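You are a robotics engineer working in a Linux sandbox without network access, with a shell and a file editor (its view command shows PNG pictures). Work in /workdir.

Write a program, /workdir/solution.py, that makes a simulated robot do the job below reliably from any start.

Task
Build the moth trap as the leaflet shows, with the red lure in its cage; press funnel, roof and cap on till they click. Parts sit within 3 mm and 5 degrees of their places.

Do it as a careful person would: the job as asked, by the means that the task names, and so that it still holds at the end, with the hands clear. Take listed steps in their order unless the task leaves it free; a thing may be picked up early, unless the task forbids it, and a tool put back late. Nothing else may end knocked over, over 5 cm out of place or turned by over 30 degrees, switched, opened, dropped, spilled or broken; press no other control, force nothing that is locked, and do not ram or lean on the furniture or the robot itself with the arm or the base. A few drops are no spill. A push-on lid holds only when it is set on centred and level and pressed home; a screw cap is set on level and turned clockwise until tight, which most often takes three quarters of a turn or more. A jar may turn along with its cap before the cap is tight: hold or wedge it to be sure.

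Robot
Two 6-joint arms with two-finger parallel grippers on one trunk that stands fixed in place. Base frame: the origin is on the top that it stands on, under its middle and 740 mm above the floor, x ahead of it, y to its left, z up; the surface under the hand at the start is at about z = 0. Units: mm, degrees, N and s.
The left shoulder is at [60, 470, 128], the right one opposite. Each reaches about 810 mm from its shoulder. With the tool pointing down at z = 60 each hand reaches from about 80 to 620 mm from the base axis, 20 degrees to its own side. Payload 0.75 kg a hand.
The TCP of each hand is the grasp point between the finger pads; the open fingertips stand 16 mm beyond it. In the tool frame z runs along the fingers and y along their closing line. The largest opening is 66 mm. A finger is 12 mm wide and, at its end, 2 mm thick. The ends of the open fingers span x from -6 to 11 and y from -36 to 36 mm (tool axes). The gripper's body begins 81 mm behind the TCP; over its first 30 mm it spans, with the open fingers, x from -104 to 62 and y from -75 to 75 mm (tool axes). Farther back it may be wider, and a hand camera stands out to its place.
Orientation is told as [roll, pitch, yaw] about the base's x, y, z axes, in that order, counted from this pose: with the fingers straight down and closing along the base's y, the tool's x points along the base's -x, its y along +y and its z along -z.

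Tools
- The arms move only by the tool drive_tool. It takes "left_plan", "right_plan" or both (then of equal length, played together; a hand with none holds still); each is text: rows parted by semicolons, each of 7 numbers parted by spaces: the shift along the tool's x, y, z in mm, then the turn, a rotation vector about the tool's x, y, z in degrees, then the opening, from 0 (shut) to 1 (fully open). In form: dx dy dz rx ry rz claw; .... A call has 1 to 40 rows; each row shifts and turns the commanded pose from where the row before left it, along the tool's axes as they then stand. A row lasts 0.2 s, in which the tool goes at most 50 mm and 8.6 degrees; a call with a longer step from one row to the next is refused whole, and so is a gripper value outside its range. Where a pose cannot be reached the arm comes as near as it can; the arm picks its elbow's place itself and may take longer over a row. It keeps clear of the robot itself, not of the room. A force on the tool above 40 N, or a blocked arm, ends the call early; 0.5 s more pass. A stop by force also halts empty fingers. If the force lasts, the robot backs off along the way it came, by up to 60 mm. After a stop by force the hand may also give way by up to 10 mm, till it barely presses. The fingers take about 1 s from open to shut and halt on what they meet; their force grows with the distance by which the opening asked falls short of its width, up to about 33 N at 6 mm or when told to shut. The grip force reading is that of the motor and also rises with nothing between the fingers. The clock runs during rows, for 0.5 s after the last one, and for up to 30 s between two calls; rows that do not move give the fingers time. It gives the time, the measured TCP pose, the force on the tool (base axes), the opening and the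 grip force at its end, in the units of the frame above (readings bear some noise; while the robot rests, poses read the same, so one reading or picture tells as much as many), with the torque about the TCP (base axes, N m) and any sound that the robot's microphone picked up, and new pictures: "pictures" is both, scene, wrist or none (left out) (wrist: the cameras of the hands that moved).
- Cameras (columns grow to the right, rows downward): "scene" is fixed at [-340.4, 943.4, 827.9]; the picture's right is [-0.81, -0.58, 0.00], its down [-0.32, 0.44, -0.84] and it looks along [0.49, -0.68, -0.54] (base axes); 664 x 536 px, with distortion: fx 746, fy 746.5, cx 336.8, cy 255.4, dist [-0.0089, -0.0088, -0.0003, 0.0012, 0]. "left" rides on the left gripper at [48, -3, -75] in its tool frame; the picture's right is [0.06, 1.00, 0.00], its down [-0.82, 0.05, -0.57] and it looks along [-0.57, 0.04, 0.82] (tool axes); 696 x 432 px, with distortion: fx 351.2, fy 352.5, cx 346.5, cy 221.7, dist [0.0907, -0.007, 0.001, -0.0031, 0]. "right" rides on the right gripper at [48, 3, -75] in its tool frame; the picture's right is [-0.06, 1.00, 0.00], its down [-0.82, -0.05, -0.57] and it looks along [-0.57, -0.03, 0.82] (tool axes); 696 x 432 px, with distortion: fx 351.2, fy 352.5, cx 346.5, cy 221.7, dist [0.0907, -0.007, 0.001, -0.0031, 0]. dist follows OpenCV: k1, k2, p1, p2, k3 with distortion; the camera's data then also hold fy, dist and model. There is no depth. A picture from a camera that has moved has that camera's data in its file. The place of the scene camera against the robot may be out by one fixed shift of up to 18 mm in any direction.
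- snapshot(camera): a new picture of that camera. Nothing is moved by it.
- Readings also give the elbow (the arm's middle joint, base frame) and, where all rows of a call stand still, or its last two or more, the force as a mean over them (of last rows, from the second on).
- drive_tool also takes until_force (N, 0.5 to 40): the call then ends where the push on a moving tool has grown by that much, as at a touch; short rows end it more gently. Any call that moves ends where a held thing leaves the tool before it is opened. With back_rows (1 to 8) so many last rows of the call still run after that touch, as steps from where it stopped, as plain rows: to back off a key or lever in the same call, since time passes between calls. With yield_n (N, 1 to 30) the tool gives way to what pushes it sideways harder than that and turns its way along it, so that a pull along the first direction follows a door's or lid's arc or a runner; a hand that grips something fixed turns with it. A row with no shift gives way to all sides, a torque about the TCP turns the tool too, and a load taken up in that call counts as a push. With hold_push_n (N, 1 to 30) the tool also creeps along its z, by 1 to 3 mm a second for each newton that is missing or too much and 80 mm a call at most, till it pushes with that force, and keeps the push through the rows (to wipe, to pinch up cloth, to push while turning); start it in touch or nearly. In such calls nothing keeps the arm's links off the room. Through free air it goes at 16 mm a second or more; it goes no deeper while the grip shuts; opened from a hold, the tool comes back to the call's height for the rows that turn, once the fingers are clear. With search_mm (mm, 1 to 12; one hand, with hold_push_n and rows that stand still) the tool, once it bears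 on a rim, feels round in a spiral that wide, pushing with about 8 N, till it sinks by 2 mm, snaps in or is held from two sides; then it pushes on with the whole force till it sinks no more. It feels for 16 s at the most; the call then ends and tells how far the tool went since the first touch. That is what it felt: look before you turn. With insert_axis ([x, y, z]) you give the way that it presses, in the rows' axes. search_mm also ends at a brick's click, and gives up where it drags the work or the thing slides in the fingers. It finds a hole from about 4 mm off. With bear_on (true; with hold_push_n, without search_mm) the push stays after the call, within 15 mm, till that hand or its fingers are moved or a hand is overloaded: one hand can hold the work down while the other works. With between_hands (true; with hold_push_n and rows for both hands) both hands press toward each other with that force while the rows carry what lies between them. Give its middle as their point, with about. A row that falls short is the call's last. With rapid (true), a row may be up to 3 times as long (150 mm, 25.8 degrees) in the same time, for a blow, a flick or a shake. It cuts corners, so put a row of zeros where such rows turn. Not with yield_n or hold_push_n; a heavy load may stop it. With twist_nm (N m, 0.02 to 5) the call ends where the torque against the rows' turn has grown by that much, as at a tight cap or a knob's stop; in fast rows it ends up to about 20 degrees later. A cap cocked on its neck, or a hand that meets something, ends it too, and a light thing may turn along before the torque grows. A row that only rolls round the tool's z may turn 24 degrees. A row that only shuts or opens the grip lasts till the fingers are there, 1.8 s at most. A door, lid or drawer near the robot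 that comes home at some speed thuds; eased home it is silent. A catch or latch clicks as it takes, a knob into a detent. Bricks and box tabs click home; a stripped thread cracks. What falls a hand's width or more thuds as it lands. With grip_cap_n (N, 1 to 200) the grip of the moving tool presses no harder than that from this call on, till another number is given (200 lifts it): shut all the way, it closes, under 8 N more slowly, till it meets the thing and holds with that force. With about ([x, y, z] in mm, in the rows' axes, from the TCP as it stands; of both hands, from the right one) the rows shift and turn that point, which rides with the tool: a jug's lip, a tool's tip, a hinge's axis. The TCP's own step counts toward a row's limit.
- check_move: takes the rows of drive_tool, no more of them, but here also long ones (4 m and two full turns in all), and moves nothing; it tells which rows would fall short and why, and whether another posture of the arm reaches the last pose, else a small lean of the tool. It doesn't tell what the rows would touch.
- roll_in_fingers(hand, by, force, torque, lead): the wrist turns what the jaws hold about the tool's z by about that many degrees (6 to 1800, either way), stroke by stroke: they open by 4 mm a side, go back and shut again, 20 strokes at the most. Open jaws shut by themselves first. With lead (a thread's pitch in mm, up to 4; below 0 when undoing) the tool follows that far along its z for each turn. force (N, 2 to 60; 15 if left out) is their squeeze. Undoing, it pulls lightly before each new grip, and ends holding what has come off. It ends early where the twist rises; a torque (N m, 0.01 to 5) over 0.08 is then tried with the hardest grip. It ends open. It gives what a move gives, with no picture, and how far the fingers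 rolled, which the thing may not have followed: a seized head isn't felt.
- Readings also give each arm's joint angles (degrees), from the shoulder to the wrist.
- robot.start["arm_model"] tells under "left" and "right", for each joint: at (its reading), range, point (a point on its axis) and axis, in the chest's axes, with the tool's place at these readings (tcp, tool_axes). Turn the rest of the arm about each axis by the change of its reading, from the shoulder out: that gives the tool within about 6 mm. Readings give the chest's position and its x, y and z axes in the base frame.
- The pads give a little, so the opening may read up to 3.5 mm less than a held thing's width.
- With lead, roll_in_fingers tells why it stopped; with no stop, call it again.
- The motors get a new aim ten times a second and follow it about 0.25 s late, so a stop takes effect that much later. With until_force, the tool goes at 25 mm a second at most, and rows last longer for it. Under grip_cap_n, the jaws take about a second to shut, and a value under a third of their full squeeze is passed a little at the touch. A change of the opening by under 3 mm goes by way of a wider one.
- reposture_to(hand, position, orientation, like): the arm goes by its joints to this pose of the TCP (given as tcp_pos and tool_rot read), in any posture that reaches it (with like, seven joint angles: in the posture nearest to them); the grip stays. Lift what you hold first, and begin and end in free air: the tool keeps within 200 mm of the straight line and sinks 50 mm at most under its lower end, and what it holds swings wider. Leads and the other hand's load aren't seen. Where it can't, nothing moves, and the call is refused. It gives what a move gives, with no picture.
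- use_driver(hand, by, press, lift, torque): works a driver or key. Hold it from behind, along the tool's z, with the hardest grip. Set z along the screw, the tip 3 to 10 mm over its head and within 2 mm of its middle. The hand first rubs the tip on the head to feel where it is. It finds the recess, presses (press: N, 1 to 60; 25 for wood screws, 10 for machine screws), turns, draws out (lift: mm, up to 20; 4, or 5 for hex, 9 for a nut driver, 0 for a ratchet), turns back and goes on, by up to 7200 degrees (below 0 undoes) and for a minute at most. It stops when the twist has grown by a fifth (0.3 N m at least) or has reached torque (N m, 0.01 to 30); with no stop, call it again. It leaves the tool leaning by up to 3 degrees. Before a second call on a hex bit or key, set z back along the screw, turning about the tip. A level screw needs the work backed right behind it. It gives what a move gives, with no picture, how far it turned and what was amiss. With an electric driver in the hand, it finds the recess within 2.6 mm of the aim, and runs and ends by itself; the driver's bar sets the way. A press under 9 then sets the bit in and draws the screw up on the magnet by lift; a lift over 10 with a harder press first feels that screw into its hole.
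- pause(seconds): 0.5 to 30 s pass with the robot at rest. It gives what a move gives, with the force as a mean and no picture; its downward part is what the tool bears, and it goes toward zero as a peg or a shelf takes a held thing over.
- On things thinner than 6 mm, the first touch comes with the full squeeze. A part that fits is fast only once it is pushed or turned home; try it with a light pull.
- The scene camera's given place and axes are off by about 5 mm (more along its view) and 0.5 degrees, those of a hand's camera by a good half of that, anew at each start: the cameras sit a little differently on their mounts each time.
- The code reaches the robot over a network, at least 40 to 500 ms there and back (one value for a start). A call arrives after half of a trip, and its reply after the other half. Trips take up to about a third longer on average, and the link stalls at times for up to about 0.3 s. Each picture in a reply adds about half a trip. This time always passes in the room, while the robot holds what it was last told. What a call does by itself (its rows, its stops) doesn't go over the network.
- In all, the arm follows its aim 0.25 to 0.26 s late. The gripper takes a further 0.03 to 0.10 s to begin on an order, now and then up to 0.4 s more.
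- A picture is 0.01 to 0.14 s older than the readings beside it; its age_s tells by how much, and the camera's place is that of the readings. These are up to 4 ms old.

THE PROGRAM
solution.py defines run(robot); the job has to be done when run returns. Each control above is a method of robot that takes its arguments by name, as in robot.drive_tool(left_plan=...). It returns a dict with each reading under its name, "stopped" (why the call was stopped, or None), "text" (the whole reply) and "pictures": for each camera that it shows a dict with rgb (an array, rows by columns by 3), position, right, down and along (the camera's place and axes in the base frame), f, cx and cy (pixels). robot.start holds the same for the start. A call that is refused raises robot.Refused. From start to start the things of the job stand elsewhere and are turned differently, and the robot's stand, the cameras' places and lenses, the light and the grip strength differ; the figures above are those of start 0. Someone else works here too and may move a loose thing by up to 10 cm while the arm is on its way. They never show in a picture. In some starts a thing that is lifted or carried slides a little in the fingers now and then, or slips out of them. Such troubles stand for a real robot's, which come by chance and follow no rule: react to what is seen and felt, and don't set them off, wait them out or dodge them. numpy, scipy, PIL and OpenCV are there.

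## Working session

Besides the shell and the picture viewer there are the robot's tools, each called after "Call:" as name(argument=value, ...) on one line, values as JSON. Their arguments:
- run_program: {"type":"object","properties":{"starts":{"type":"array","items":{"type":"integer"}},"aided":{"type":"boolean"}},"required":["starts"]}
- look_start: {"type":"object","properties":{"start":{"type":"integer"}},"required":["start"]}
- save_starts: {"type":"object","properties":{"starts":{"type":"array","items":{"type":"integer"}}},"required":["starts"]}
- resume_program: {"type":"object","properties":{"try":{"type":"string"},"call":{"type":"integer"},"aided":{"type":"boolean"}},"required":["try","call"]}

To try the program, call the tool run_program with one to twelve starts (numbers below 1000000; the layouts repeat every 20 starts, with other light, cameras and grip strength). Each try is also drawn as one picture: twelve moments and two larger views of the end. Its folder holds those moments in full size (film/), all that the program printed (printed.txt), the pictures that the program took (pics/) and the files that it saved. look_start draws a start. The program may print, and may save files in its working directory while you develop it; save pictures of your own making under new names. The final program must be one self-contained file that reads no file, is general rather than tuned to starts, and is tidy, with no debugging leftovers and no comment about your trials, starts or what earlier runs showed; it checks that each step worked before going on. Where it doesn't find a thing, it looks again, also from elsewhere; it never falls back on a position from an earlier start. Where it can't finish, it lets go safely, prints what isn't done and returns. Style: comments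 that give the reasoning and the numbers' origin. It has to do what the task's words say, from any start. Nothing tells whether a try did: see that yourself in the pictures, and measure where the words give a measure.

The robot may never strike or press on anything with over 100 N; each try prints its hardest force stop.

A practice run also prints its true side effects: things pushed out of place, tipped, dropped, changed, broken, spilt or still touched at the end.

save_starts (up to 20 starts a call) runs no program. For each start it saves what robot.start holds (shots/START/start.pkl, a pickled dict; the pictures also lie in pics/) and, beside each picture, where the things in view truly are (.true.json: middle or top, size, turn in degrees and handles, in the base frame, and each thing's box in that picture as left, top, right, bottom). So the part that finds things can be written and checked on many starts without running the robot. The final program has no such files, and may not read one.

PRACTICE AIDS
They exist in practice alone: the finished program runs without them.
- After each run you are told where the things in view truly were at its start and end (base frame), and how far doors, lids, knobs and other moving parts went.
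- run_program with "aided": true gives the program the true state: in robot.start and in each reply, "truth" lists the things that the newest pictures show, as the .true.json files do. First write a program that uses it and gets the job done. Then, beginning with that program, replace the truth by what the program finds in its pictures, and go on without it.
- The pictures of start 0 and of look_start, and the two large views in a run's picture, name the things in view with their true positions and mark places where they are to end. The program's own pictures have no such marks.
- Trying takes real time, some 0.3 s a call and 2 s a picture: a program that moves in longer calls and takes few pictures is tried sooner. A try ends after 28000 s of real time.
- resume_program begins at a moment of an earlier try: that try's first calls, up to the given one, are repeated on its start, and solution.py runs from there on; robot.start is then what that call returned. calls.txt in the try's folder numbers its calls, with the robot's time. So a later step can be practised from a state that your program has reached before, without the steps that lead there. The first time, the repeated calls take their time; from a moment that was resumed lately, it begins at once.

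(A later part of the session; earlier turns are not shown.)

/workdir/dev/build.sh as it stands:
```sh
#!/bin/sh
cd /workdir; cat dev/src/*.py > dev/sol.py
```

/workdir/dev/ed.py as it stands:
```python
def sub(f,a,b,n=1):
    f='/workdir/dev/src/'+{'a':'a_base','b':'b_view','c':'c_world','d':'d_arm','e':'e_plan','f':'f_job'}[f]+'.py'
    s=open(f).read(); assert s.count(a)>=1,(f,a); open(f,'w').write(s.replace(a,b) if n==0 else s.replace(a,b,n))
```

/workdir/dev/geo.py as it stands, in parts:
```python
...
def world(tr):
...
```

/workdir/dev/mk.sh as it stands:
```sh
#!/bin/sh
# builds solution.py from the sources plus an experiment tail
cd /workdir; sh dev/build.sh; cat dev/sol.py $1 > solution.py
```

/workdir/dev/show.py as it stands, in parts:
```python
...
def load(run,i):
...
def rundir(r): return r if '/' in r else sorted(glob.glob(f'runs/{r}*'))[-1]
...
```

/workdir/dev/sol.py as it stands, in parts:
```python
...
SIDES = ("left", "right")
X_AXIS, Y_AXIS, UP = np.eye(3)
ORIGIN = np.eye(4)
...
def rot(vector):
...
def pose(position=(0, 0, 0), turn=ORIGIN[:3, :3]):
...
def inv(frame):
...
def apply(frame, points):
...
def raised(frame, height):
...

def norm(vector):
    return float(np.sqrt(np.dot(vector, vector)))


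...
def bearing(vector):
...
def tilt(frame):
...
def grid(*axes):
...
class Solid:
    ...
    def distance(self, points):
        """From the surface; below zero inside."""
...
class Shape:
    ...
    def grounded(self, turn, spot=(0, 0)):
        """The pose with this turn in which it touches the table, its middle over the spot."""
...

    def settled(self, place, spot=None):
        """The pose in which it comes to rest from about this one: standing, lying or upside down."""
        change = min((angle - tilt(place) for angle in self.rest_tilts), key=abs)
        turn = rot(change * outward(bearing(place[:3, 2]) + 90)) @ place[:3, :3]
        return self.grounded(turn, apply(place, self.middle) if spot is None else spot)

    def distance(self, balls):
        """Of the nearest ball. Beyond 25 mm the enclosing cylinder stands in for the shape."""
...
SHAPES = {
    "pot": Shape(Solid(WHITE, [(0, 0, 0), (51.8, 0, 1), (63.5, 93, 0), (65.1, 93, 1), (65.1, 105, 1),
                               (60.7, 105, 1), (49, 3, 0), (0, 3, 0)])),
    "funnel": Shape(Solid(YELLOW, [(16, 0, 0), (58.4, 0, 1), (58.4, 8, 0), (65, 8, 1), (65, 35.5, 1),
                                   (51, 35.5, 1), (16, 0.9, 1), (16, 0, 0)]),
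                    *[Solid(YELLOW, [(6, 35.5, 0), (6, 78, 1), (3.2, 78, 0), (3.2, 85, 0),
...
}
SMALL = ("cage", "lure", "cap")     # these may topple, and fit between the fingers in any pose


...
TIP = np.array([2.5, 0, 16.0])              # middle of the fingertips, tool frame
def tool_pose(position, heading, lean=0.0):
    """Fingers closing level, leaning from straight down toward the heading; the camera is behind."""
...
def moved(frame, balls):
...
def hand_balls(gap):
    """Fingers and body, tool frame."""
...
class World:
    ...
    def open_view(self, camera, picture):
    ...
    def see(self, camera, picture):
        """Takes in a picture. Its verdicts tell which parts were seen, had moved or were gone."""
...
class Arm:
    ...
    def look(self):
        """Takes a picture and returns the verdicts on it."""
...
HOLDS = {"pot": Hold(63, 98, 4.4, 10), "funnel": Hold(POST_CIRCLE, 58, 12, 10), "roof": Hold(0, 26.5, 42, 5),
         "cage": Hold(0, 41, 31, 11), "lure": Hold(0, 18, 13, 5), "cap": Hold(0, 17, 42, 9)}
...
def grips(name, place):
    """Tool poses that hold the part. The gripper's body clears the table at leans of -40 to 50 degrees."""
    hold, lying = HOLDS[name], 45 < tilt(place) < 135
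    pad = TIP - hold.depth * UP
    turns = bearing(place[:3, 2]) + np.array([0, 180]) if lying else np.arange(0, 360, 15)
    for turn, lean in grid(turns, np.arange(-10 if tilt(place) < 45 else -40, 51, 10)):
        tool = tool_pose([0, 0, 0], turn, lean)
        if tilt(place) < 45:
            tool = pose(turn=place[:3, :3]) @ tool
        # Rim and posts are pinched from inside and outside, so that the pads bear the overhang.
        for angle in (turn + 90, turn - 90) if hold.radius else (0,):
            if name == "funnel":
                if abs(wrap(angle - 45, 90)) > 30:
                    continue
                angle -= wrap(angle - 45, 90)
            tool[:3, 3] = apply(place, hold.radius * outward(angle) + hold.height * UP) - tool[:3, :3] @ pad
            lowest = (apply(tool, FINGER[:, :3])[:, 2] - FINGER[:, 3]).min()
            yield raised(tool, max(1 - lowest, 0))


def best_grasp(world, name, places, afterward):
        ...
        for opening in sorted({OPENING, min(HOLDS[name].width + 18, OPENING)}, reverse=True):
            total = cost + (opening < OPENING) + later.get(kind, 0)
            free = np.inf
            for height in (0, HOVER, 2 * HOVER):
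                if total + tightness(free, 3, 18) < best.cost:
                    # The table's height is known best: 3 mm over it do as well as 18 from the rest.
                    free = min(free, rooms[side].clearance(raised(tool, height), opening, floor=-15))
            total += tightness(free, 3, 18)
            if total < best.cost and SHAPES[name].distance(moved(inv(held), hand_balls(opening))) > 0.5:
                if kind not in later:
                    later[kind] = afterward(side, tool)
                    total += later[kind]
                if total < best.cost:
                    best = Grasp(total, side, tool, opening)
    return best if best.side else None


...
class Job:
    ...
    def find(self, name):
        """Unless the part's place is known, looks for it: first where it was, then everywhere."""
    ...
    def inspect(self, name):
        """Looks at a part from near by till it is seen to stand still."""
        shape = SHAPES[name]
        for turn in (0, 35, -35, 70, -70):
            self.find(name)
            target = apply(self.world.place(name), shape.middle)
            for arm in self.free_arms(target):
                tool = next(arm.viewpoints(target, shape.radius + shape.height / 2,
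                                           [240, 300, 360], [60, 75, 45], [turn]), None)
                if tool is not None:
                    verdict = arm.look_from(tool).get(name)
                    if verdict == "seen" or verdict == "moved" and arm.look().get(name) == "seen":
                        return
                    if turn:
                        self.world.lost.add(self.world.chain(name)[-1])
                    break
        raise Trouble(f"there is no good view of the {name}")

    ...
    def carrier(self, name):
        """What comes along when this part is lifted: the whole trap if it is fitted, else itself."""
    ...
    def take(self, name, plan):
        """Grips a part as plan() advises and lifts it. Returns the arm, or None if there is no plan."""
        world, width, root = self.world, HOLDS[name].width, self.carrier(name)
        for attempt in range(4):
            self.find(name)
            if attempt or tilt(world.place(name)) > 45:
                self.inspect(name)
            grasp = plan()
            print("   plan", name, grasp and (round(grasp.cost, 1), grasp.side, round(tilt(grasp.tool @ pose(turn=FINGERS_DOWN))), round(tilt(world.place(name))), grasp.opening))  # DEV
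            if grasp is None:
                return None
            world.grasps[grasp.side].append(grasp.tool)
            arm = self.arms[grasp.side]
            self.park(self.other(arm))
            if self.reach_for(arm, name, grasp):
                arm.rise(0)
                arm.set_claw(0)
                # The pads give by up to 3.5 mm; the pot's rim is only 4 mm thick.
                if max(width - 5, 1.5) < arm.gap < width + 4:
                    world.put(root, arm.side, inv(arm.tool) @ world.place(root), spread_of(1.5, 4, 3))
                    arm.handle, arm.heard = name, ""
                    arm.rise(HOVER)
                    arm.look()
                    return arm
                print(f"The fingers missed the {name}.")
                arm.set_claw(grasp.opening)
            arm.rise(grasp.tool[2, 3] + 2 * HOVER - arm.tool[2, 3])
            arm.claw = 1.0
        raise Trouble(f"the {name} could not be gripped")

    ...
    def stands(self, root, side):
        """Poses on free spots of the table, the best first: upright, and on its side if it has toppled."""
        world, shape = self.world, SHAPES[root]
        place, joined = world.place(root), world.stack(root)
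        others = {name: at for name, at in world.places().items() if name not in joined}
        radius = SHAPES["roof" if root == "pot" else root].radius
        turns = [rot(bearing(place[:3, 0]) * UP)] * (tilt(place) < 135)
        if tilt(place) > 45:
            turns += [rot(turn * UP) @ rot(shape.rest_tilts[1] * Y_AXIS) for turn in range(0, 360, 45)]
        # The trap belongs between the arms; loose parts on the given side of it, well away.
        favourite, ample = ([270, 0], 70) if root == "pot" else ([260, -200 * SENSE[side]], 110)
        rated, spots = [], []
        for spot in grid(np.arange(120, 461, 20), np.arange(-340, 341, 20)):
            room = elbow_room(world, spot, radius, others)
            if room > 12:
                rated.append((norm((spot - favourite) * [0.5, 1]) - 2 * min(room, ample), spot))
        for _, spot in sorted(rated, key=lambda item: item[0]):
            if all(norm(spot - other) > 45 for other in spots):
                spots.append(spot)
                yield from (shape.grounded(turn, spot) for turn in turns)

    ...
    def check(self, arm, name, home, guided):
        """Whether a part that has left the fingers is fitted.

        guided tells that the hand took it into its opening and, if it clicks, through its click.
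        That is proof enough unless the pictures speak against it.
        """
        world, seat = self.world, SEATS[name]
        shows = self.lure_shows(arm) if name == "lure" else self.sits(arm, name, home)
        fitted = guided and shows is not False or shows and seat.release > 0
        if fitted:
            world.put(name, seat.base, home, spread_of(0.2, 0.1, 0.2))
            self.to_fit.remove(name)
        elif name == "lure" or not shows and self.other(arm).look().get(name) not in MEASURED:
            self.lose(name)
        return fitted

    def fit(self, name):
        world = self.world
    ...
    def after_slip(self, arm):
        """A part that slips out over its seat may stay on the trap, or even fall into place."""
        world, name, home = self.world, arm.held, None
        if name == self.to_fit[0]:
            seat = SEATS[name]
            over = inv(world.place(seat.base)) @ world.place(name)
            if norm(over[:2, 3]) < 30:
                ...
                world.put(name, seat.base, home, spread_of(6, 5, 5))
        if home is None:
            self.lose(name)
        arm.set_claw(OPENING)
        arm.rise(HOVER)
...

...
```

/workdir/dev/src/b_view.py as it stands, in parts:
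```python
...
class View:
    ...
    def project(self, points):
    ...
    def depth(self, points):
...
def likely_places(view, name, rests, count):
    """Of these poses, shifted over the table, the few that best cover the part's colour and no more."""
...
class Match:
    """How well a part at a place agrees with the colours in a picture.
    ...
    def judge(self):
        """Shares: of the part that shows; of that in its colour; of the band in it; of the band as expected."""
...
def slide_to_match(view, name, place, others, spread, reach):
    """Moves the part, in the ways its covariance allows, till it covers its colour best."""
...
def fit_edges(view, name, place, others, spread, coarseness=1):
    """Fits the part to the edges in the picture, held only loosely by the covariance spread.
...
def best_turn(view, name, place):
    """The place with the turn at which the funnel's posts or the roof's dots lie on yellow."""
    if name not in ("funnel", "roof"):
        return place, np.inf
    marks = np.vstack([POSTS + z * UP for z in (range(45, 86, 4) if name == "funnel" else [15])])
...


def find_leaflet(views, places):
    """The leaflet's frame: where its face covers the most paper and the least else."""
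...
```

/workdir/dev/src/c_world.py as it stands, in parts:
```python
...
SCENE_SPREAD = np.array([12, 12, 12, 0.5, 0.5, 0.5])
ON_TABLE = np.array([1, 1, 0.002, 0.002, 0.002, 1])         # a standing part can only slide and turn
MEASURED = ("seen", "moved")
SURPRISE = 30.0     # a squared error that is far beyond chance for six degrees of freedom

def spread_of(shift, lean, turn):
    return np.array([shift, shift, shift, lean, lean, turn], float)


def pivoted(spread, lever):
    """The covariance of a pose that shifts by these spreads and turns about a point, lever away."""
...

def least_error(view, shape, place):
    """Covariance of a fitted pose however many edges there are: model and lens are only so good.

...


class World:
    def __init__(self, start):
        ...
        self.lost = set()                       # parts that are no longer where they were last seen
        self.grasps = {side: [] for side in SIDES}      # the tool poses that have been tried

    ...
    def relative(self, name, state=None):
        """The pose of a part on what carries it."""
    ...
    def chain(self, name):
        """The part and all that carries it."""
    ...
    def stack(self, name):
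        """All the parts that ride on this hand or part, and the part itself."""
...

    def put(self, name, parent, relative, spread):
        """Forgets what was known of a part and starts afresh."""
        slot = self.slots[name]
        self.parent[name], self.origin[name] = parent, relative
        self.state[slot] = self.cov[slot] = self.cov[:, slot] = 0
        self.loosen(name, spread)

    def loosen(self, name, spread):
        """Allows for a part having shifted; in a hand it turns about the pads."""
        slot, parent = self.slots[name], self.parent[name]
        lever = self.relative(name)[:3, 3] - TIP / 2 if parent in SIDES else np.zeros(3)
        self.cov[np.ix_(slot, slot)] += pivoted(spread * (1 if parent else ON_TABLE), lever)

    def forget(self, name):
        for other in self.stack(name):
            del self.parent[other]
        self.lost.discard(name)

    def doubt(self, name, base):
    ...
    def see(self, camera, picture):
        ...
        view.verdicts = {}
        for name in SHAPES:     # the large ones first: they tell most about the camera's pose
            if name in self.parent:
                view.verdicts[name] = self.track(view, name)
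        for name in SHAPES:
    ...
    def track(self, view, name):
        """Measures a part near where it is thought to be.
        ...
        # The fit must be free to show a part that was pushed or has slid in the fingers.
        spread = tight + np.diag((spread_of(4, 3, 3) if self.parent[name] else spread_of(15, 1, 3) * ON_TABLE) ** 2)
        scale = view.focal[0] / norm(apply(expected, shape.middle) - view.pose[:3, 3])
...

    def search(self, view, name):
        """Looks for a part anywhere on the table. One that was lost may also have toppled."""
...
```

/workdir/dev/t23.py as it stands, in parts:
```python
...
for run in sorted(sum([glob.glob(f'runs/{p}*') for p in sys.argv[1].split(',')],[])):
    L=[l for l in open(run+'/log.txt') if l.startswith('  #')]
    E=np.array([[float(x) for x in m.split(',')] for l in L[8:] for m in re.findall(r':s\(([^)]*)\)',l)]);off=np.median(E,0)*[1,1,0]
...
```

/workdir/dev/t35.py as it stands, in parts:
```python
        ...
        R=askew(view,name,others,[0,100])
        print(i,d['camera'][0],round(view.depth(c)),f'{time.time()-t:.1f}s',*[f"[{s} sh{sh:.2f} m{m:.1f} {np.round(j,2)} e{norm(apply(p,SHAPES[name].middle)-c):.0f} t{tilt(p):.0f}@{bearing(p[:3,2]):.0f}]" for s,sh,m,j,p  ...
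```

View /workdir/runs/036_start1000/film.png

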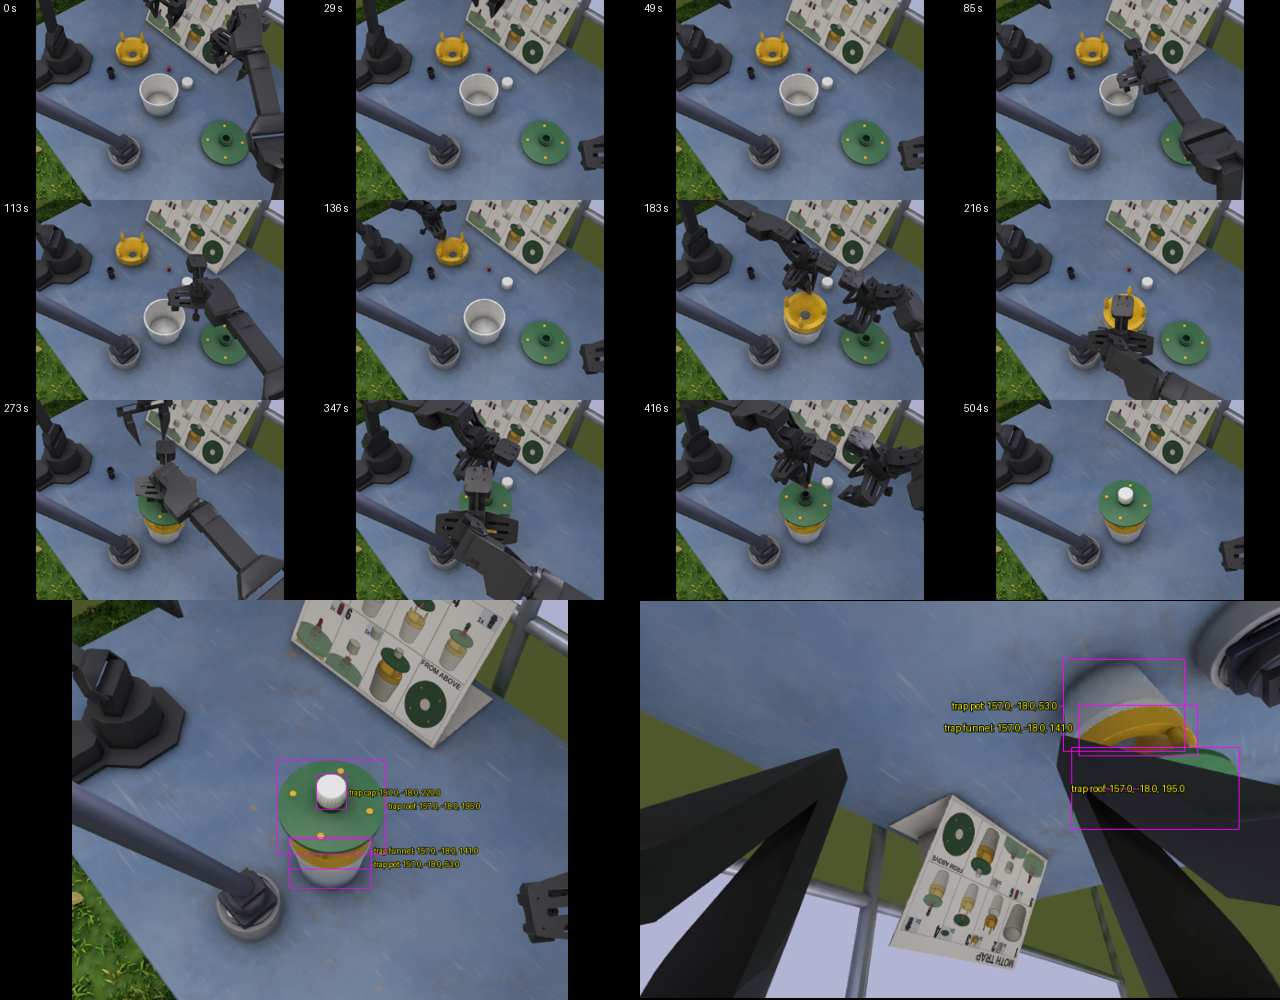

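```bash
cd /workdir; cat dev/show.py dev/rec.py; ls runs | tail -8; cat dev/t28.py
```

```text
# usage: show.py run "[indices]" cols scale [mode]   mode: o overlay (default), r raw, c classes
from viz import *
import sys,glob
def load(run,i):
    d=pickle.load(open(f'{run}/w/{i:03d}.pkl','rb'));w=World.__new__(World);w.grasps={s:[] for s in SIDES};w.__dict__.update(pickle.loads(d['before']))
    if not hasattr(w,'tones'): w.tones={c:[t] for c,t in w.tone.items()}
    pic=dict(d['pic']);pic['rgb']=cv2.imdecode(pic['rgb'],1)
    return w,d,pic
def rundir(r): return r if '/' in r else sorted(glob.glob(f'runs/{r}*'))[-1]
if __name__=='__main__':
    run=rundir(sys.argv[1]);ims=[];mode=sys.argv[5] if len(sys.argv)>5 else 'o'
    for i in eval(sys.argv[2]):
        w,d,pic=load(run,i)
        if 'r' in mode:
            im=pic['rgb'][:,:,::-1];im=(im if d['camera']=='scene' else im[::-1,::-1]).copy();cv2.putText(im,str(i),(5,22),0,.7,(0,0,255),2);ims.append(im)
        if 'o' in mode or 'c' in mode:
            v=w.see(d['camera'],pic,*d['args'][0],**d['args'][1]);print(i,v.verdicts,str(getattr(v,'notes','')).replace('np.float64',''))
            if 'o' in mode: ims.append(draw(w,v,pic['rgb'],text=str(i)))
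            if 'c' in mode: ims.append(draw(w,v,pic['rgb'],cls=True,text=str(i)))
    mont(ims,int(sys.argv[3]),sc=float(sys.argv[4]))
# dev-only recorder: dumps the world before every picture; the log goes to log.txt
import pickle,cv2,numpy as np,os,time,builtins
np.set_printoptions(precision=1,suppress=True,linewidth=200)
class Rec:
    def __init__(s,robot,mod):
        s._r=robot;s.start=robot.start;s.Refused=robot.Refused;s.truth={};s.n=0;s.k=0;s.t=0;s.t0=time.time();s.mod=mod
        s._t(robot.start);os.makedirs('w',exist_ok=True);s.f=open('log.txt','w');s.g=open('moves.txt','w');s.short=[];s.w=None
        def pr(*a,**k):
            builtins.print(*a,**k,file=s.f,flush=True);t=' '.join(map(str,a))
            if not t.startswith((' ','STEP')): s.short.append(f'[c{s.n}] {t}')
        mod['print']=s.pr=pr
        W=mod['World'];W._see=W.see
        def see(w,camera,pic,*a,**k):
            s.w=w;p=dict(pic);p['rgb']=cv2.imencode('.png',pic['rgb'])[1]
            before=pickle.dumps(w.__dict__)
            v=W._see(w,camera,pic,*a,**k)
            pickle.dump(dict(before=before,camera=camera,pic=p,truth=s.truth,args=(a,k),call=s.n),open(f'w/{s.k:03d}.pkl','wb'))
            out=[]
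            for n,vd in v.verdicts.items():
                if vd in (None,'hidden'): continue
                e=''
                if n in s.truth and n in w.parent and s.fresh:
                    e='(%.0f,%.0f,%.0f)'%tuple(mod['apply'](w.place(n),mod['SHAPES'][n].middle)-s.truth[n]['centre'])
                out.append(f'{n}:{vd[0]}{e}')
            pr(f'  #{s.k} c{s.n} t{s.t:.0f} {camera}',*out);s.k+=1
            return v
        W.see=see
    def _t(s,r):
        s.fresh=bool(r.get('truth'));s.t=r.get('time_s',s.t)
        if s.fresh: s.truth={t['name'].split()[-1]:t for t in r['truth']}
    def __getattr__(s,name):
        f=getattr(s._r,name)
        def call(*a,**k):
            r=f(*a,**k);s.n+=1;s._t(r)
            for sd in('left','right'):
                if sd+'_plan' in k:
                    rows=np.array([[float(x) for x in row.split()] for row in k[sd+'_plan'].split(';')])
                    ro,pi,ya=r[sd+'_tool_rot'];R=s.mod['rot'];M=R([0,0,ya])@R([0,pi,0])@R([ro,0,0])@np.diag([-1,1,-1.])
                    builtins.print(f'c{s.n} t{s.t:.0f}',sd[0],len(rows),M@rows[:,:3].sum(0),'at',np.array(r[sd+'_tcp_pos']),np.array(r[sd+'_tool_rot']),'F',np.array(r[sd+'_ft_force']),'g',r[sd+'_finger_gap'],r[sd+'_finger_force'],r.get('heard') or '',{x:v for x,v in k.items() if 'plan' not in x} or '',file=s.g,flush=True)
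            if r.get('stopped') or r.get('heard'):
                sd=[x for x in('left','right') if x+'_plan' in k][:1] or ['left']
                s.pr(f"{'  ' if 'snap' in (r.get('heard') or '') and not r.get('stopped') else ''}! c{s.n} t{s.t:.0f}",(r.get('stopped') or '').split(';')[0] or None,r.get('heard'),sd[0],r.get(sd[0]+'_tcp_pos'),r.get(sd[0]+'_finger_gap'))
            return r
        return call
    def finish(s):
        if s.w is not None and s.w.leaflet is not None: s.pr('  leaflet',s.mod['apply'](s.w.leaflet,[96.5,0,0]),s.mod['bearing'](s.w.leaflet[:3,0])-90)
        s.pr(f'  end: {s.k} pictures, {time.time()-s.t0:.0f} s real, {time.process_time():.0f} s cpu')
        for t in [t for t in s.short if "held thing" not in t][:5]: builtins.print(t[:130].replace('; the commanded pose is now the measured one',''))
034_start368
034_start375
034_start376
034_start377
035_start63
035_start64
036_start1000
036_start1001
from show import *
run=rundir(sys.argv[1]);name=sys.argv[2]
for i in eval(sys.argv[3]):
    w,d,pic=load(run,i);view=w.open_view(d['camera'],pic);shape=SHAPES[name]
    c=np.array(d['truth'][name]['centre']);others={o:p for o,p in w.places(name).items() if o not in w.lost}
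    j=Match(view,name,pose(c*[1,1,0]),others).judge()
    if j[0]<0.5: continue
    out=[]
    spread = np.diag((spread_of(30, 1, 8) * ON_TABLE) ** 2)
    for place in likely_places(view,name,[ORIGIN],3):
        reach = 0.4 * shape.radius * view.focal[0] / view.depth(place[:3, 3])
        place, marks = best_turn(view, name, slide_to_match(view, name, place, others, spread, reach))
        fit = fit_edges(view, name, place, others, spread + np.eye(6))
        out.append(f'[err {norm((place[:3,3]-c)[:2]):.0f} marks {marks:.2f} share {fit and round(fit.share,2)} {fit and np.round(Match(view, name, fit.pose, others).judge(),2)}]')
    print(i,d['camera'],round(view.depth(c)),np.round(j,2),*out)
```

```bash
cd /workdir; for d in runs/0[12]*_start* runs/03[0-4]_start*; do [ -f $d/log.txt ] && grep -H -B1 "slipped out" $d/log.txt | grep -v '^--' | sed 's/runs\///; s/\/log.txt//' | cut -c1-170; done | tail -70
```

```text
011_start2-! c187 t322 stopped in row 4 (right hand): the held thing left the tool; the commanded pose is now the measured one None right [195.4, -176.4, 60.4] 0.0
011_start2:Trouble: the roof slipped out of the fingers
013_start5-! c197 t373 stopped in row 17 (right hand): the held thing left the tool thud right [322.1, -200.7, 291.3] 0.0
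013_start5:Trouble: the roof slipped out of the fingers.
013_start5-  #47 c227 t415 right roof:s(6,4,0)
013_start5:Trouble: the roof slipped out of the fingers.
013_start5-! c260 t460 stopped in row 4 (right hand): the held thing left the tool None right [316.4, -252.3, 60.2] 0.1
013_start5:Trouble: the roof slipped out of the fingers.
013_start7-   again True [ 0.8 -1.5  0.1  0.5  0.1  0.1] 9.9
013_start7:Trouble: the roof slipped out of the fingers.
020_start5-! c97 t214 stopped in row 16 (right hand): the held thing left the tool thud right [327.4, -210.3, 283.1] 0.1
020_start5:Trouble: the roof slipped out of the fingers.
020_start5-! c195 t409 stopped in row 18 (left hand): the held thing left the tool thud left [302.7, 87.5, 282.1] 0.0
020_start5:Trouble: the lure slipped out of the fingers.
020_start7-! c190 t370 stopped in row 13 (left hand): the held thing left the tool thud left [168.4, 113.8, 277.6] 0.0
020_start7:Trouble: the lure slipped out of the fingers.
023_start20-! c88 t183 stopped in row 4 (right hand): the held thing left the tool None right [275.5, -185.5, 71.6] 0.1
023_start20:Trouble: the roof slipped out of the fingers.
023_start20-! c179 t340 stopped in row 14 (left hand): the held thing left the tool thud left [315.1, 103.7, 220.9] 0.0
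023_start20:Trouble: the lure slipped out of the fingers.
023_start20-! c196 t373 stopped in row 16 (left hand): the held thing left the tool thud left [339.0, 146.5, 273.2] 0.0
023_start20:Trouble: the lure slipped out of the fingers.
023_start22-! c39 t92 stopped in row 17 (left hand): the held thing left the tool thud left [347.4, 186.2, 192.2] 0.0
023_start22:Trouble: the funnel slipped out of the fingers.
025_start30-! c65 t160 stopped in row 8 (left hand): the held thing left the tool None left [46.4, 215.1, 191.3] 0.0
025_start30:Trouble: the funnel slipped out of the fingers.
025_start44-! c139 t334 stopped in row 11 (left hand): the held thing left the tool thud left [208.9, -39.6, 200.7] 0.0
025_start44:Trouble: the cage slipped out of the fingers.
026_start44-! c70 t170 stopped in row 10 (right hand): the held thing left the tool thud right [305.9, -198.0, 214.6] 0.1
026_start44:Trouble: the roof slipped out of the fingers.
026_start50-   grip True [-0.2 -0.4 -1.4 -0.3  0.  -0.3] 7.1
026_start50:Trouble: the roof slipped out of the fingers.
026_start50-! c120 t264 stopped in row 4 (right hand): the held thing left the tool None right [127.9, -164.4, 72.3] 0.1
026_start50:Trouble: the roof slipped out of the fingers.
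027_start60-! c179 t360 stopped in row 12 (left hand): the held thing left the tool thud left [339.9, 145.8, 203.6] 0.0
027_start60:Trouble: the lure slipped out of the fingers.
034_start318-! c68 t154 stopped in row 18 (right hand): the held thing left the tool thud right [282.7, -126.1, 249.5] 0.0
034_start318:Trouble: the roof slipped out of the fingers.
034_start334-! c38 t88 stopped in row 9 (left hand): the held thing left the tool None left [285.4, 283.5, 201.6] 0.0
034_start334:Trouble: the funnel slipped out of the fingers.
034_start334-! c54 t124 stopped in row 10 (left hand): the held thing left the tool thud left [352.3, 350.0, 202.7] 0.0
034_start334:Trouble: the funnel slipped out of the fingers.
034_start334-! c154 t328 stopped in row 10 (left hand): the held thing left the tool None left [201.4, 116.9, 216.3] 0.1
034_start334:Trouble: the cage slipped out of the fingers.
034_start335-! c72 t137 stopped in row 9 (right hand): the held thing left the tool None right [241.5, -162.1, 199.6] 0.2
034_start335:Trouble: the roof slipped out of the fingers.
034_start335-! c90 t167 stopped in row 14 (right hand): the held thing left the tool thud right [246.7, -157.9, 281.8] 0.0
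034_start335:Trouble: the roof slipped out of the fingers.
034_start368-! c75 t166 stopped in row 8 (right hand): the held thing left the tool None right [303.1, -216.1, 201.3] 0.0
034_start368:Trouble: the roof slipped out of the fingers.
```

```bash
cd /workdir/dev; python - <<'EOF'
from ed import sub
# --- shapes: poses at rest
sub('a', '''    def settled(self, place, spot=None):''', '''    def rests(self, tilts, bearings, floor=0.0):
        """Poses at these tilts, toward so many bearings, on a floor of that height."""
        return [raised(self.grounded(rot(turn * UP) @ rot(angle * Y_AXIS)), floor) for angle in tilts
                for turn in np.arange(bearings if angle % 180 else 1) * 360 / bearings]

    def settled(self, place, spot=None):''')
sub('a', '''SMALL = ("cage", "lure", "cap")     # these may topple, and fit between the fingers in any pose
''', '''SMALL = ("cage", "lure", "cap")     # these fit between the fingers in any pose
MARKED = ("funnel", "roof")         # these have posts or dots, so their turn shows and matters
''')
sub('b', '''    if name not in ("funnel", "roof"):
        return place, np.inf''', '''    if name not in MARKED:
        return place, np.inf''')

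# --- the fit of one candidate
sub('b', '''def find_leaflet(views, places):''', '''def try_place(view, name, place, others, askew):
    """The fit from a place where a part might be, or None if the picture speaks against it.

    Unless it lies askew, it only slides and turns. Free in all ways, an outline also fits what it
    shouldn't, so more is asked of it then.
    """
    shape = SHAPES[name]
    spread = (pivoted(spread_of(20, 15, 15), -place[:3, :3] @ shape.middle) if askew
              else np.diag((spread_of(30, 1, 8) * ON_TABLE) ** 2))
    if not askew:
        reach = 0.4 * shape.radius * view.focal[0] / view.depth(place[:3, 3])
        place = slide_to_match(view, name, place, others, spread, reach)
    for coarseness in (3, 2, 1) if askew else (1,):
        place, marks = best_turn(view, name, place)
        fit = fit_edges(view, name, place, others, spread + np.eye(6), coarseness)
        if fit is None:
            return None
        place = fit.pose
    shown, agrees, spills, backdrop = Match(view, name, place, others).judge()
    view.tried = getattr(view, 'tried', []) + [(name, askew, fit.support, np.round([fit.share, marks, shown, agrees, spills, backdrop], 2), apply(place, shape.middle).round(), round(tilt(place)))]  # DEV
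    least_share, least_agreement = (0.8, 0.93) if askew else (0.6, 0.8)
    return fit if (fit.share > least_share and agrees > least_agreement and marks > 1.2
                   and shown > 0.4 and spills < 0.25 and backdrop > 0.55) else None


def find_leaflet(views, places):''')

# move the two covariance helpers up, as the view code needs them now
s=open('src/c_world.py').read()
i,j=s.index('def spread_of('),s.index('def least_error(')
helpers=s[i:j]; s=s[:i]+s[j:]
line='ON_TABLE = np.array([1, 1, 0.002, 0.002, 0.002, 1])         # a standing part can only slide and turn\n'
s=s.replace(line,'')
open('src/c_world.py','w').write(s)
sub('a','def norm(vector):', helpers+'def norm(vector):')
sub('a','MARKED = (', 'ON_TABLE = np.array([1, 1, 0.002, 0.002, 0.002, 1])     # there a part can only slide and turn\nMARKED = (')
sub('a','''ON_TABLE = np.array([1, 1, 0.002, 0.002, 0.002, 1])     # there a part can only slide and turn
MARKED = ("funnel", "roof")         # these have posts or dots, so their turn shows and matters
''','''MARKED = ("funnel", "roof")         # these have posts or dots, so their turn shows and matters
ON_TABLE = np.array([1, 1, 0.002, 0.002, 0.002, 1])     # there a part can only slide and turn
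''')

sub('c','''        self.grasps = {side''','''        self.askew = set()                      # fallen parts that may lie on others, in any pose
        self.grasps = {side''')
sub('c','''    def put(self, name, parent, relative, spread):
        """Forgets what was known of a part and starts afresh."""
        slot = self.slots[name]
        self.parent[name], self.origin[name] = parent, relative
''','''    def free(self, name):
        """Whether the part can shift and turn in all ways, not just slide on the table."""
        return bool(self.parent[name]) or name in self.askew

    def put(self, name, parent, relative, spread, askew=False):
        """Forgets what was known of a part and starts afresh."""
        slot = self.slots[name]
        self.parent[name], self.origin[name] = parent, relative
        self.askew = self.askew | {name} if askew else self.askew - {name}
''')
sub('c','''        slot, parent = self.slots[name], self.parent[name]
        lever = self.relative(name)[:3, 3] - TIP / 2 if parent in SIDES else np.zeros(3)
        self.cov[np.ix_(slot, slot)] += pivoted(spread * (1 if parent else ON_TABLE), lever)

    def forget(self, name):
        for other in self.stack(name):
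            del self.parent[other]
        self.lost.discard(name)
''','''        slot = self.slots[name]
        lever = self.relative(name)[:3, 3] - TIP / 2 if self.parent[name] in SIDES else np.zeros(3)
        self.cov[np.ix_(slot, slot)] += pivoted(spread * (1 if self.free(name) else ON_TABLE), lever)

    def lose(self, name):
        """Until it is seen again, a loose part is taken to lie on the table below its last place."""
        self.put(name, None, SHAPES[name].settled(self.place(name)), spread_of(20, 3, 20), name in MARKED)
        self.lost.add(name)
''')
sub('c','''        spread = tight + np.diag((spread_of(4, 3, 3) if self.parent[name] else spread_of(15, 1, 3) * ON_TABLE) ** 2)''',
'''        spread = tight + np.diag((spread_of(4, 3, 3) if self.free(name) else spread_of(15, 1, 3) * ON_TABLE) ** 2)''')
s=open('src/c_world.py').read()
s=s[:s.index('    def search(self, view, name):')]+'''    def candidates(self, view, name, height):
        """Places where the part might be, each with whether it would lie askew there."""
        shape = SHAPES[name]
        if name in self.askew and name in MARKED:   # it may lean on anything up to the pot's rim
            return [(place, True) for floor in (0, 100)
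                    for place in likely_places(view, name, shape.rests([0, 25, 50, 80], 12, floor), 4)]
        places = likely_places(view, name, shape.rests([0], 1, height), 3)
        on_roof = []
        if name in self.lost and name not in MARKED:    # it may have toppled
            tilts = shape.rest_tilts[:2 if name == "lure" else 3]   # the lure's two ends are alike
            places += likely_places(view, name, shape.rests(tilts[1:], 18), 5)
            if name in SMALL and "roof" in self.parent:
                top = apply(self.place("roof"), 16 * UP)
                on_roof = [place for place in likely_places(view, name, shape.rests(tilts, 18, top[2]), 5)
                           if norm((place[:3, 3] - top)[:2]) < SHAPES["roof"].radius]
        return [(place, False) for place in places] + [(place, True) for place in on_roof]

    def search(self, view, name):
        """Looks for a part anywhere in the picture. Tells whether it was found."""
        root = self.chain(name)[-1]
        on_root = inv(self.place(root)) @ self.place(name) if root != name else ORIGIN
        others = {other: place for other, place in self.places().items()
                  if self.chain(other)[-1] not in {root, *self.lost}}
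        # Others move things by 10 cm at most.
        near = self.place(name) if name in self.parent and root not in self.lost else None
        fits = [(try_place(view, name, place, others, askew), askew)
                for place, askew in self.candidates(view, name, on_root[2, 3])
                if near is None or norm((place - near)[:2, 3]) < 130]
        fit, askew = max(fits, key=lambda item: item[0].support if item[0] else 0, default=(None, False))
        if fit is None:
            return False
        before = dict(self.parent), dict(self.origin), self.askew, self.state.copy(), self.cov.copy()
        place = fit.pose if askew else SHAPES[root].settled(fit.pose @ inv(on_root), fit.pose[:3, 3] if root != name else None)
        self.put(root, None, place, spread_of(25, 8, 8), askew)
        if self.track(view, name) in MEASURED:
            return True
        self.parent, self.origin, self.askew, self.state, self.cov = before
        return False
'''
open('src/c_world.py','w').write(s)
EOF
grep -n "forget\|\.lose(\|settled(" src/*.py
```

```text
src/a_base.py:183:    def settled(self, place, spot=None):
src/c_world.py:154:        self.put(name, None, SHAPES[name].settled(self.place(name)), spread_of(20, 3, 20), name in MARKED)
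src/c_world.py:310:        place = fit.pose if askew else SHAPES[root].settled(fit.pose @ inv(on_root), fit.pose[:3, 3] if root != name else None)
src/f_job.py:202:        self.let_go(arm, None, SHAPES[root].settled(world.place(root)), spread_of(4, 1, 4))
src/f_job.py:416:            self.lose(name)
src/f_job.py:438:        self.world.put(name, None, SHAPES[name].settled(self.world.place(name)), spread_of(20, 1, 20))
src/f_job.py:451:            self.lose(name)
```

```bash
cd /workdir/dev; python - <<'EOF'
from ed import sub
s=open('src/c_world.py').read()
i,j=s.index('    def candidates('),s.index('    def search(')
s=s[:i]+'''    def candidates(self, view, name, height):
        """Places where the part might be, each with whether it would lie askew there."""
        def places(tilts, bearings, floor):
            return likely_places(view, name, SHAPES[name].rests(tilts, bearings, floor), 4)

        if name in MARKED and name in self.askew:       # it may lean on anything up to the pot's rim
            return [(place, True) for floor in (0, 100) for place in places([0, 25, 50, 80], 12, floor)]
        tilts = [0]
        if name in self.lost and name not in MARKED:    # it may have toppled; the lure's ends are alike
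            tilts = SHAPES[name].rest_tilts[:2 if name == "lure" else 3]
        found = [(place, False) for angle in tilts for place in places([angle], 18, height)]
        if name in self.lost and name in SMALL and "roof" in self.parent:
            top = apply(self.place("roof"), 16 * UP)
            found += [(place, True) for angle in tilts for place in places([angle], 18, top[2])
                      if norm((place[:3, 3] - top)[:2]) < SHAPES["roof"].radius]
        return found

'''+s[j:]
open('src/c_world.py','w').write(s)
sub('c','SHAPES[root].settled(fit.pose @ inv(on_root), fit.pose[:3, 3] if root != name else None)','SHAPES[root].settled(fit.pose @ inv(on_root))')
sub('a','def settled(self, place, spot=None):','def settled(self, place):')
sub('a','apply(place, self.middle) if spot is None else spot)','apply(place, self.middle))')

# --- job
sub('f','''    def lose(self, name):
        """Until it is seen again, the part is taken to lie on the table below its last place."""
        self.world.put(name, None, SHAPES[name].settled(self.world.place(name)), spread_of(20, 1, 20))
        self.world.lost.add(name)

''','')
sub('f','''        if home is None:
            self.lose(name)''','''        if home is None:
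            world.lose(name)''')
sub('f','''        elif name == "lure" or not shows and self.other(arm).look().get(name) not in MEASURED:
            self.lose(name)
''','''        elif name == "lure" or not shows and self.other(arm).look().get(name) not in MEASURED:
            world.lose(name)
        else:
            world.put(name, None, world.place(name), spread_of(2, 2, 2), askew=True)
''')
sub('f','''                    if turn:
                        self.world.lost.add(self.world.chain(name)[-1])
''','''                    if turn:
                        self.world.lose(self.carrier(name))
''')
sub('f','''            if attempt or tilt(world.place(name)) > 45:''','''            if attempt or name in world.askew or tilt(world.place(name)) > 45:''')
sub('f','''        if tilt(place) > 45:
            turns +=''','''        if tilt(place) > 45 and root in SMALL:
            turns +=''')
sub('f','''        for name in SHAPES:
            self.find(name)
''','''        for name in SHAPES:     # a small part that went astray may lie under a large one, so it waits
            if name not in SMALL or name not in self.world.parent:
                self.find(name)
''')
# --- grips
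sub('e','''    hold, lying = HOLDS[name], 45 < tilt(place) < 135
    pad = TIP - hold.depth * UP
    turns = bearing(place[:3, 2]) + np.array([0, 180]) if lying else np.arange(0, 360, 15)
    for turn, lean in grid(turns, np.arange(-10 if tilt(place) < 45 else -40, 51, 10)):
        tool = tool_pose([0, 0, 0], turn, lean)
        if tilt(place) < 45:
''','''    hold, toppled = HOLDS[name], name in SMALL and tilt(place) > 45
    pad = TIP - hold.depth * UP
    turns = bearing(place[:3, 2]) + np.array([0, 180]) if toppled and tilt(place) < 135 else np.arange(0, 360, 15)
    for turn, lean in grid(turns, np.arange(-10 if tilt(place) < 10 else -40, 51, 10)):
        tool = tool_pose([0, 0, 0], turn, lean)
        if not toppled:
''')
sub('e','''            if total < best.cost and SHAPES[name].distance(moved(inv(held), hand_balls(opening))) > 0.5:
''','''            if total < best.cost and all(SHAPES[name].distance(moved(
                    inv(places[name]) @ raised(tool, height), hand_balls(opening))) > 0.5 for height in (0, 12, 25, 45)):
''')
EOF
sh build.sh; cd ..; cat dev/viz.py | head -30; grep -n "DROP\|Trouble" runs/035*/log.txt | cut -c1-160
```

```text
from sol import *
from mont import mont
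import pickle
np.set_printoptions(precision=2,suppress=True,linewidth=170)
PAL=np.array([[160,90,40],[255,255,255],[0,220,255],[0,200,0],[0,0,255],[0,0,0],[200,0,200]],np.uint8)
def draw(w,v,rgb,sc=1,cls=False,text=''):
    im=(PAL[v.colours] if cls else rgb[:,:,::-1]).copy()
    m=np.isfinite(v.clutter);im[m]=(im[m]*.7+np.array([0,40,70])).astype(np.uint8)
    im=cv2.resize(im,None,fx=sc,fy=sc,interpolation=cv2.INTER_CUBIC)
    for n,p in w.places().items():
        e=visible_edges(v,n,p,w.places(n))
        if e is None: continue
        col={'seen':(255,0,255),'moved':(255,255,0)}.get(v.verdicts.get(n),(0,0,255))
        for u in v.project(apply(p,e[0])): cv2.circle(im,tuple(np.round(((u+.5)*sc-.5)*16).astype(int)),14,col,-1,cv2.LINE_AA,4)
    if v.camera!='scene': im=im[::-1,::-1].copy()
    cv2.putText(im,text,(5,22),0,.7,(0,0,255),2)
    return im
def tname(t): return t['name'].split()[-1]
runs/035_start63/log.txt:28:DROP funnel 14 27 [264. 231. 200.] pot [105. 144.]
runs/035_start63/log.txt:29:Trouble: the funnel slipped out of the fingers.
runs/035_start63/log.txt:67:DROP roof 23 45 [322. -12. 256.] pot [106. 141.]
runs/035_start63/log.txt:68:Trouble: the roof slipped out of the fingers.
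runs/035_start63/log.txt:189:Trouble: the lure is nowhere to be seen.
runs/035_start64/log.txt:23:DROP funnel 15 22 [161. 145. 206.] pot [157. 134.]
runs/035_start64/log.txt:24:Trouble: the funnel slipped out of the fingers.
runs/035_start64/log.txt:138:Trouble: the funnel is nowhere to be seen.
```

```bash
cd /workdir/dev; python - <<'EOF'
from ed import sub
sub('c','''        if name in MARKED and name in self.askew:       # it may lean on anything up to the pot's rim
            return [(place, True) for floor in (0, 100) for place in places([0, 25, 50, 80], 12, floor)]''',
'''        if name in MARKED and name in self.askew:       # it may lean on anything, up to the posts' tips
            return [(place, True) for floor in (0, 85, 170) for place in places([0, 25, 50, 80], 12, floor)]''')
s=open('show.py').read()
s=s.replace("w.grasps={s:[] for s in SIDES};","w.grasps={s:[] for s in SIDES};w.askew=set();")
open('show.py','w').write(s)
EOF
sh build.sh
cat > t36.py <<'EOF'
from show import *
import time
run=rundir(sys.argv[1]);name=sys.argv[2]
for i in eval(sys.argv[3]):
    try: w,d,pic=load(run,i)
    except FileNotFoundError: break
    if name not in d['truth']: continue
    c=np.array(d['truth'][name]['centre'])
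    w.put(name,None,pose([500,-500,0]),spread_of(20,3,20),name in MARKED);w.lost.add(name)
    t=time.time();v=w.see(d['camera'],pic);u=v.project(c)
    inside=((u>0)&(u<v.size)).all()
    if not inside and v.verdicts.get(name)!='moved': continue
    p=w.place(name)
    print(i,d['camera'][0],round(v.depth(c)),f'{time.time()-t:.1f}s',v.verdicts.get(name),*(['err',(apply(p,SHAPES[name].middle)-c).round(),f't{tilt(p):.0f}@{bearing(p[:3,2]):.0f}',name in w.askew] if v.verdicts.get(name)=='moved' else sorted([t[2:] for t in getattr(v,'tried',[]) if t[0]==name],key=lambda t:-t[0])[:1]))
EOF
cd ..; export OMP_NUM_THREADS=1; (python dev/t36.py 035_start63 roof "range(26,60)" > /tmp/a.txt &  python dev/t36.py 035_start64 funnel "range(16,50)" > /tmp/b.txt; wait); cat /tmp/a.txt; echo; cat /tmp/b.txt
```

```text
27 l 580 2.4s moved err [-1. -5. -1.] t0@40 True
31 r 107 0.9s hidden (np.int64(-2), array([0.62, 1.25, 0.71, 0.99, 0.01, 0.99]), array([ 399., -274.,   18.]), 5)
32 r 95 0.6s hidden
33 r 94 1.1s hidden (np.int64(-92), array([0.19, 0.  , 0.76, 1.  , 0.87, 0.11]), array([ 412., -247.,   37.]), 34)
35 s 1128 4.1s moved err [-1. -6.  2.] t7@44 True
36 l 389 3.8s moved err [ 0. -3.  1.] t7@45 True
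37 s 1127 5.5s moved err [-2. -6.  2.] t7@44 True
38 r 344 4.7s moved err [ 0. -3. -1.] t7@42 True
39 r 422 3.9s moved err [ 1. -3. -1.] t6@43 True
40 l 418 2.9s moved err [ 1. -2. -1.] t6@44 True
41 r 476 3.6s moved err [ 1. -3. -1.] t7@43 True
43 l 352 1.5s hidden (np.int64(71), array([0.95, 1.75, 0.22, 0.97, 0.02, 0.97]), array([366., -52.,  25.]), 6)
44 l 499 3.2s moved err [-0. -3. -0.] t7@45 True
45 l 352 2.4s hidden (np.int64(97), array([0.87, 1.  , 0.54, 0.98, 0.02, 0.97]), array([366., -51.,  25.]), 7)
46 l 576 2.7s moved err [-0. -0.  0.] t7@42 True
50 r 539 2.4s moved err [ 1. -5.  0.] t7@43 True
51 l 559 1.4s gone (np.int64(-16), array([0.48, 0.44, 1.  , 0.69, 0.08, 0.12]), array([ 516., -583.,   77.]), 39)
54 l 601 2.3s moved err [ 0. -1. -0.] t6@42 True
55 r 568 3.8s hidden (np.int64(-3), array([0.49, 0.  , 1.  , 0.85, 0.11, 0.13]), array([-117.,  -73.,   65.]), 96)

17 s 1125 2.4s moved err [-1.  1. -1.] t49@36 True
18 l 312 6.7s None (np.int64(-154), array([0.29, 1.04, 0.99, 0.9 , 0.16, 0.78]), array([209., 202.,  56.]), 80)
19 l 375 6.1s moved err [-2.  1.  1.] t48@36 True
20 l 271 4.5s gone (np.int64(-64), array([0.37, 0.78, 0.62, 0.88, 0.  , 0.94]), array([235., 252., 137.]), 64)
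22 l 271 7.1s None (np.int64(-101), array([0.32, 1.  , 0.61, 0.6 , 0.09, 0.89]), array([214., 249., 127.]), 83)
24 l 336 7.0s hidden (np.int64(-79), array([0.41, 5.82, 0.98, 0.94, 0.01, 0.9 ]), array([236., 216.,  66.]), 88)
26 l 261 2.2s hidden (np.int64(-43), array([0.3 , 7.26, 0.49, 0.93, 0.1 , 0.84]), array([260., 229.,  50.]), 60)
32 r 479 1.1s hidden (np.int64(3), array([0.53, 4.41, 0.26, 0.93, 0.03, 0.92]), array([276., 326.,  13.]), 47)
37 l 470 0.6s hidden
39 r 566 2.5s hidden (np.int64(-13), array([0.56, 7.87, 0.62, 0.91, 0.01, 0.9 ]), array([244., 223.,  70.]), 27)
41 l 486 0.4s gone
43 r 648 3.3s moved err [ 19.  58. -30.] t26@-5 True
47 r 779 4.0s hidden (np.int64(11), array([0.65, 5.71, 0.71, 0.95, 0.03, 0.47]), array([243., 262.,  61.]), 37)
```

```bash
cd /workdir; cat > dev/t37.py <<'EOF'
from show import *
import time
run=rundir(sys.argv[1]);name=sys.argv[2];shape=SHAPES[name]
for i in eval(sys.argv[3]):
    w,d,pic=load(run,i);c=np.array(d['truth'][name]['centre']);w.lose(name)
    v=w.open_view(d['camera'],pic);others={o:p for o,p in w.places(name).items() if o not in w.lost}
    out=[];t=time.time()
    for floor in (0,85):
      for angle in (0,25,50,80):
        for k,place in enumerate(likely_places(v,name,shape.rests([angle],12,floor),2)):
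            f=try_place(v,name,place,others,True)
            if f: out.append(f'f{floor} a{angle}@{bearing(place[:3,2]):.0f} k{k} s{f.support} e{norm(apply(f.pose,shape.middle)-c):.0f};')
    print(i,round(v.depth(c)),f'{time.time()-t:.0f}s',*out)
EOF
export OMP_NUM_THREADS=1; python dev/t37.py 035_start64 funnel "[17,18,19,20,22,24,26,39,43,47]"; python dev/show.py 035_start64 "[18,20,22,24,26,43]" 3 0.6 r
```

```text
17 1125 2s f0 a50@30 k0 s154 e2; f85 a50@30 k0 s154 e2;
18 312 6s
19 375 7s f0 a25@30 k0 s287 e2; f0 a50@30 k0 s278 e2; f85 a25@30 k0 s165 e2; f85 a50@30 k0 s278 e2;
20 271 5s
22 271 5s
24 336 7s f0 a25@0 k0 s277 e2; f0 a50@30 k0 s283 e2;
26 261 2s
39 566 2s f0 a50@30 k0 s100 e2;
43 648 3s f0 a25@0 k0 s19 e67;
47 779 5s
```

View /workdir/dev/v/a.png

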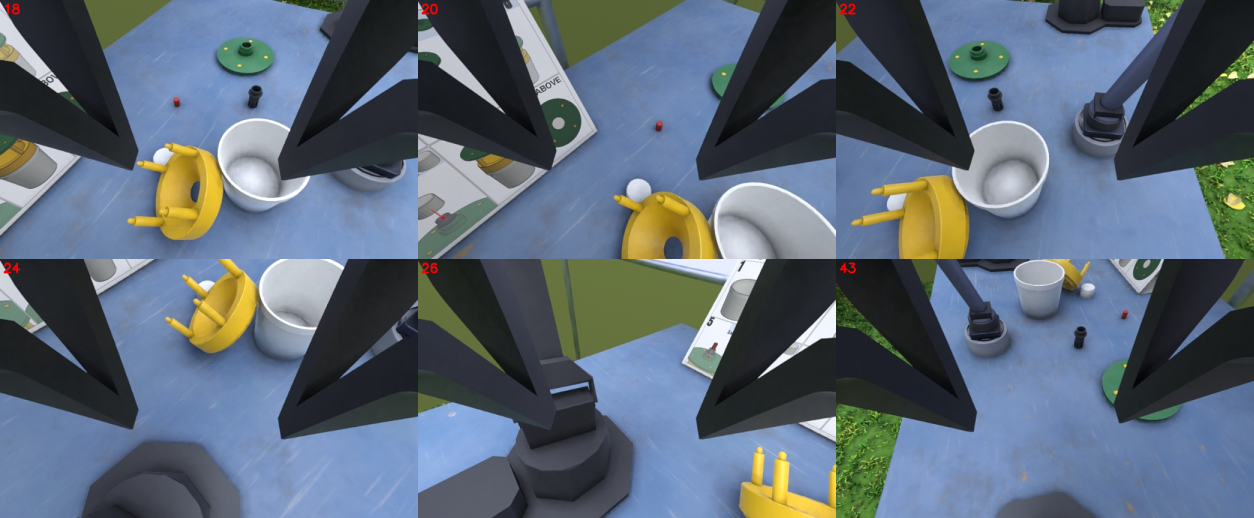

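```bash
cd /workdir/dev; python - <<'EOF'
from ed import sub
sub('c','''        def places(tilts, bearings, floor):
            return likely_places(view, name, SHAPES[name].rests(tilts, bearings, floor), 4)
''','''        def places(tilts, bearings, floor, count=4):
            return likely_places(view, name, SHAPES[name].rests(tilts, bearings, floor), count)
''')
sub('c','''            return [(place, True) for floor in (0, 85, 170) for place in places([0, 25, 50, 80], 12, floor)]''',
'''            return [(place, True) for floor in (0, 85, 170) for tilts in ([0, 25], [50, 80])
                    for place in places(tilts, 12, floor, 2)]''')
sub('b','''    least_share, least_agreement = (0.8, 0.93) if askew else (0.6, 0.8)
    return fit if (fit.share > least_share and agrees > least_agreement and marks > 1.2
                   and shown > 0.4 and spills < 0.25 and backdrop > 0.55) else None
''','''    plausible = fit.share > 0.6 and marks > 1.2 and shown > 0.4 and agrees > 0.8 and spills < 0.25 and backdrop > 0.55
    certain = fit.share > 0.8 and agrees > 0.93 and fit.support > shape.radius
    return fit if plausible and (certain or not askew) else None
''')
EOF
cd ..; sh dev/mk.sh dev/xdrop.py; export OMP_NUM_THREADS=1; python dev/t36.py 035_start64 funnel "range(16,45)"
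```

```text
17 s 1125 2.8s moved err [-1.  1. -1.] t49@36 True
18 l 312 5.8s None (np.int64(-180), array([0.29, 2.3 , 1.  , 0.95, 0.04, 0.93]), array([245., 217.,  72.]), 47)
19 l 375 5.7s moved err [-2.  1.  1.] t48@36 True
20 l 271 2.7s gone (np.int64(-87), array([0.28, 1.2 , 0.62, 0.8 , 0.02, 0.92]), array([210., 254., 164.]), 88)
22 l 271 4.6s None (np.int64(-107), array([0.13, 0.63, 0.82, 0.78, 0.26, 0.69]), array([255., 227.,  49.]), 80)
24 l 336 4.4s moved err [-2.  0.  1.] t49@36 True
26 l 261 1.6s hidden (np.int64(-43), array([0.3 , 7.26, 0.49, 0.93, 0.1 , 0.84]), array([260., 229.,  50.]), 60)
32 r 479 0.8s hidden
37 l 470 0.4s hidden
39 r 566 1.8s moved err [-2.  1. -0.] t49@36 True
41 l 486 0.4s gone
43 r 648 2.1s hidden (np.int64(20), array([0.81, 3.52, 0.51, 0.97, 0.01, 0.87]), array([265., 278.,  42.]), 26)
```

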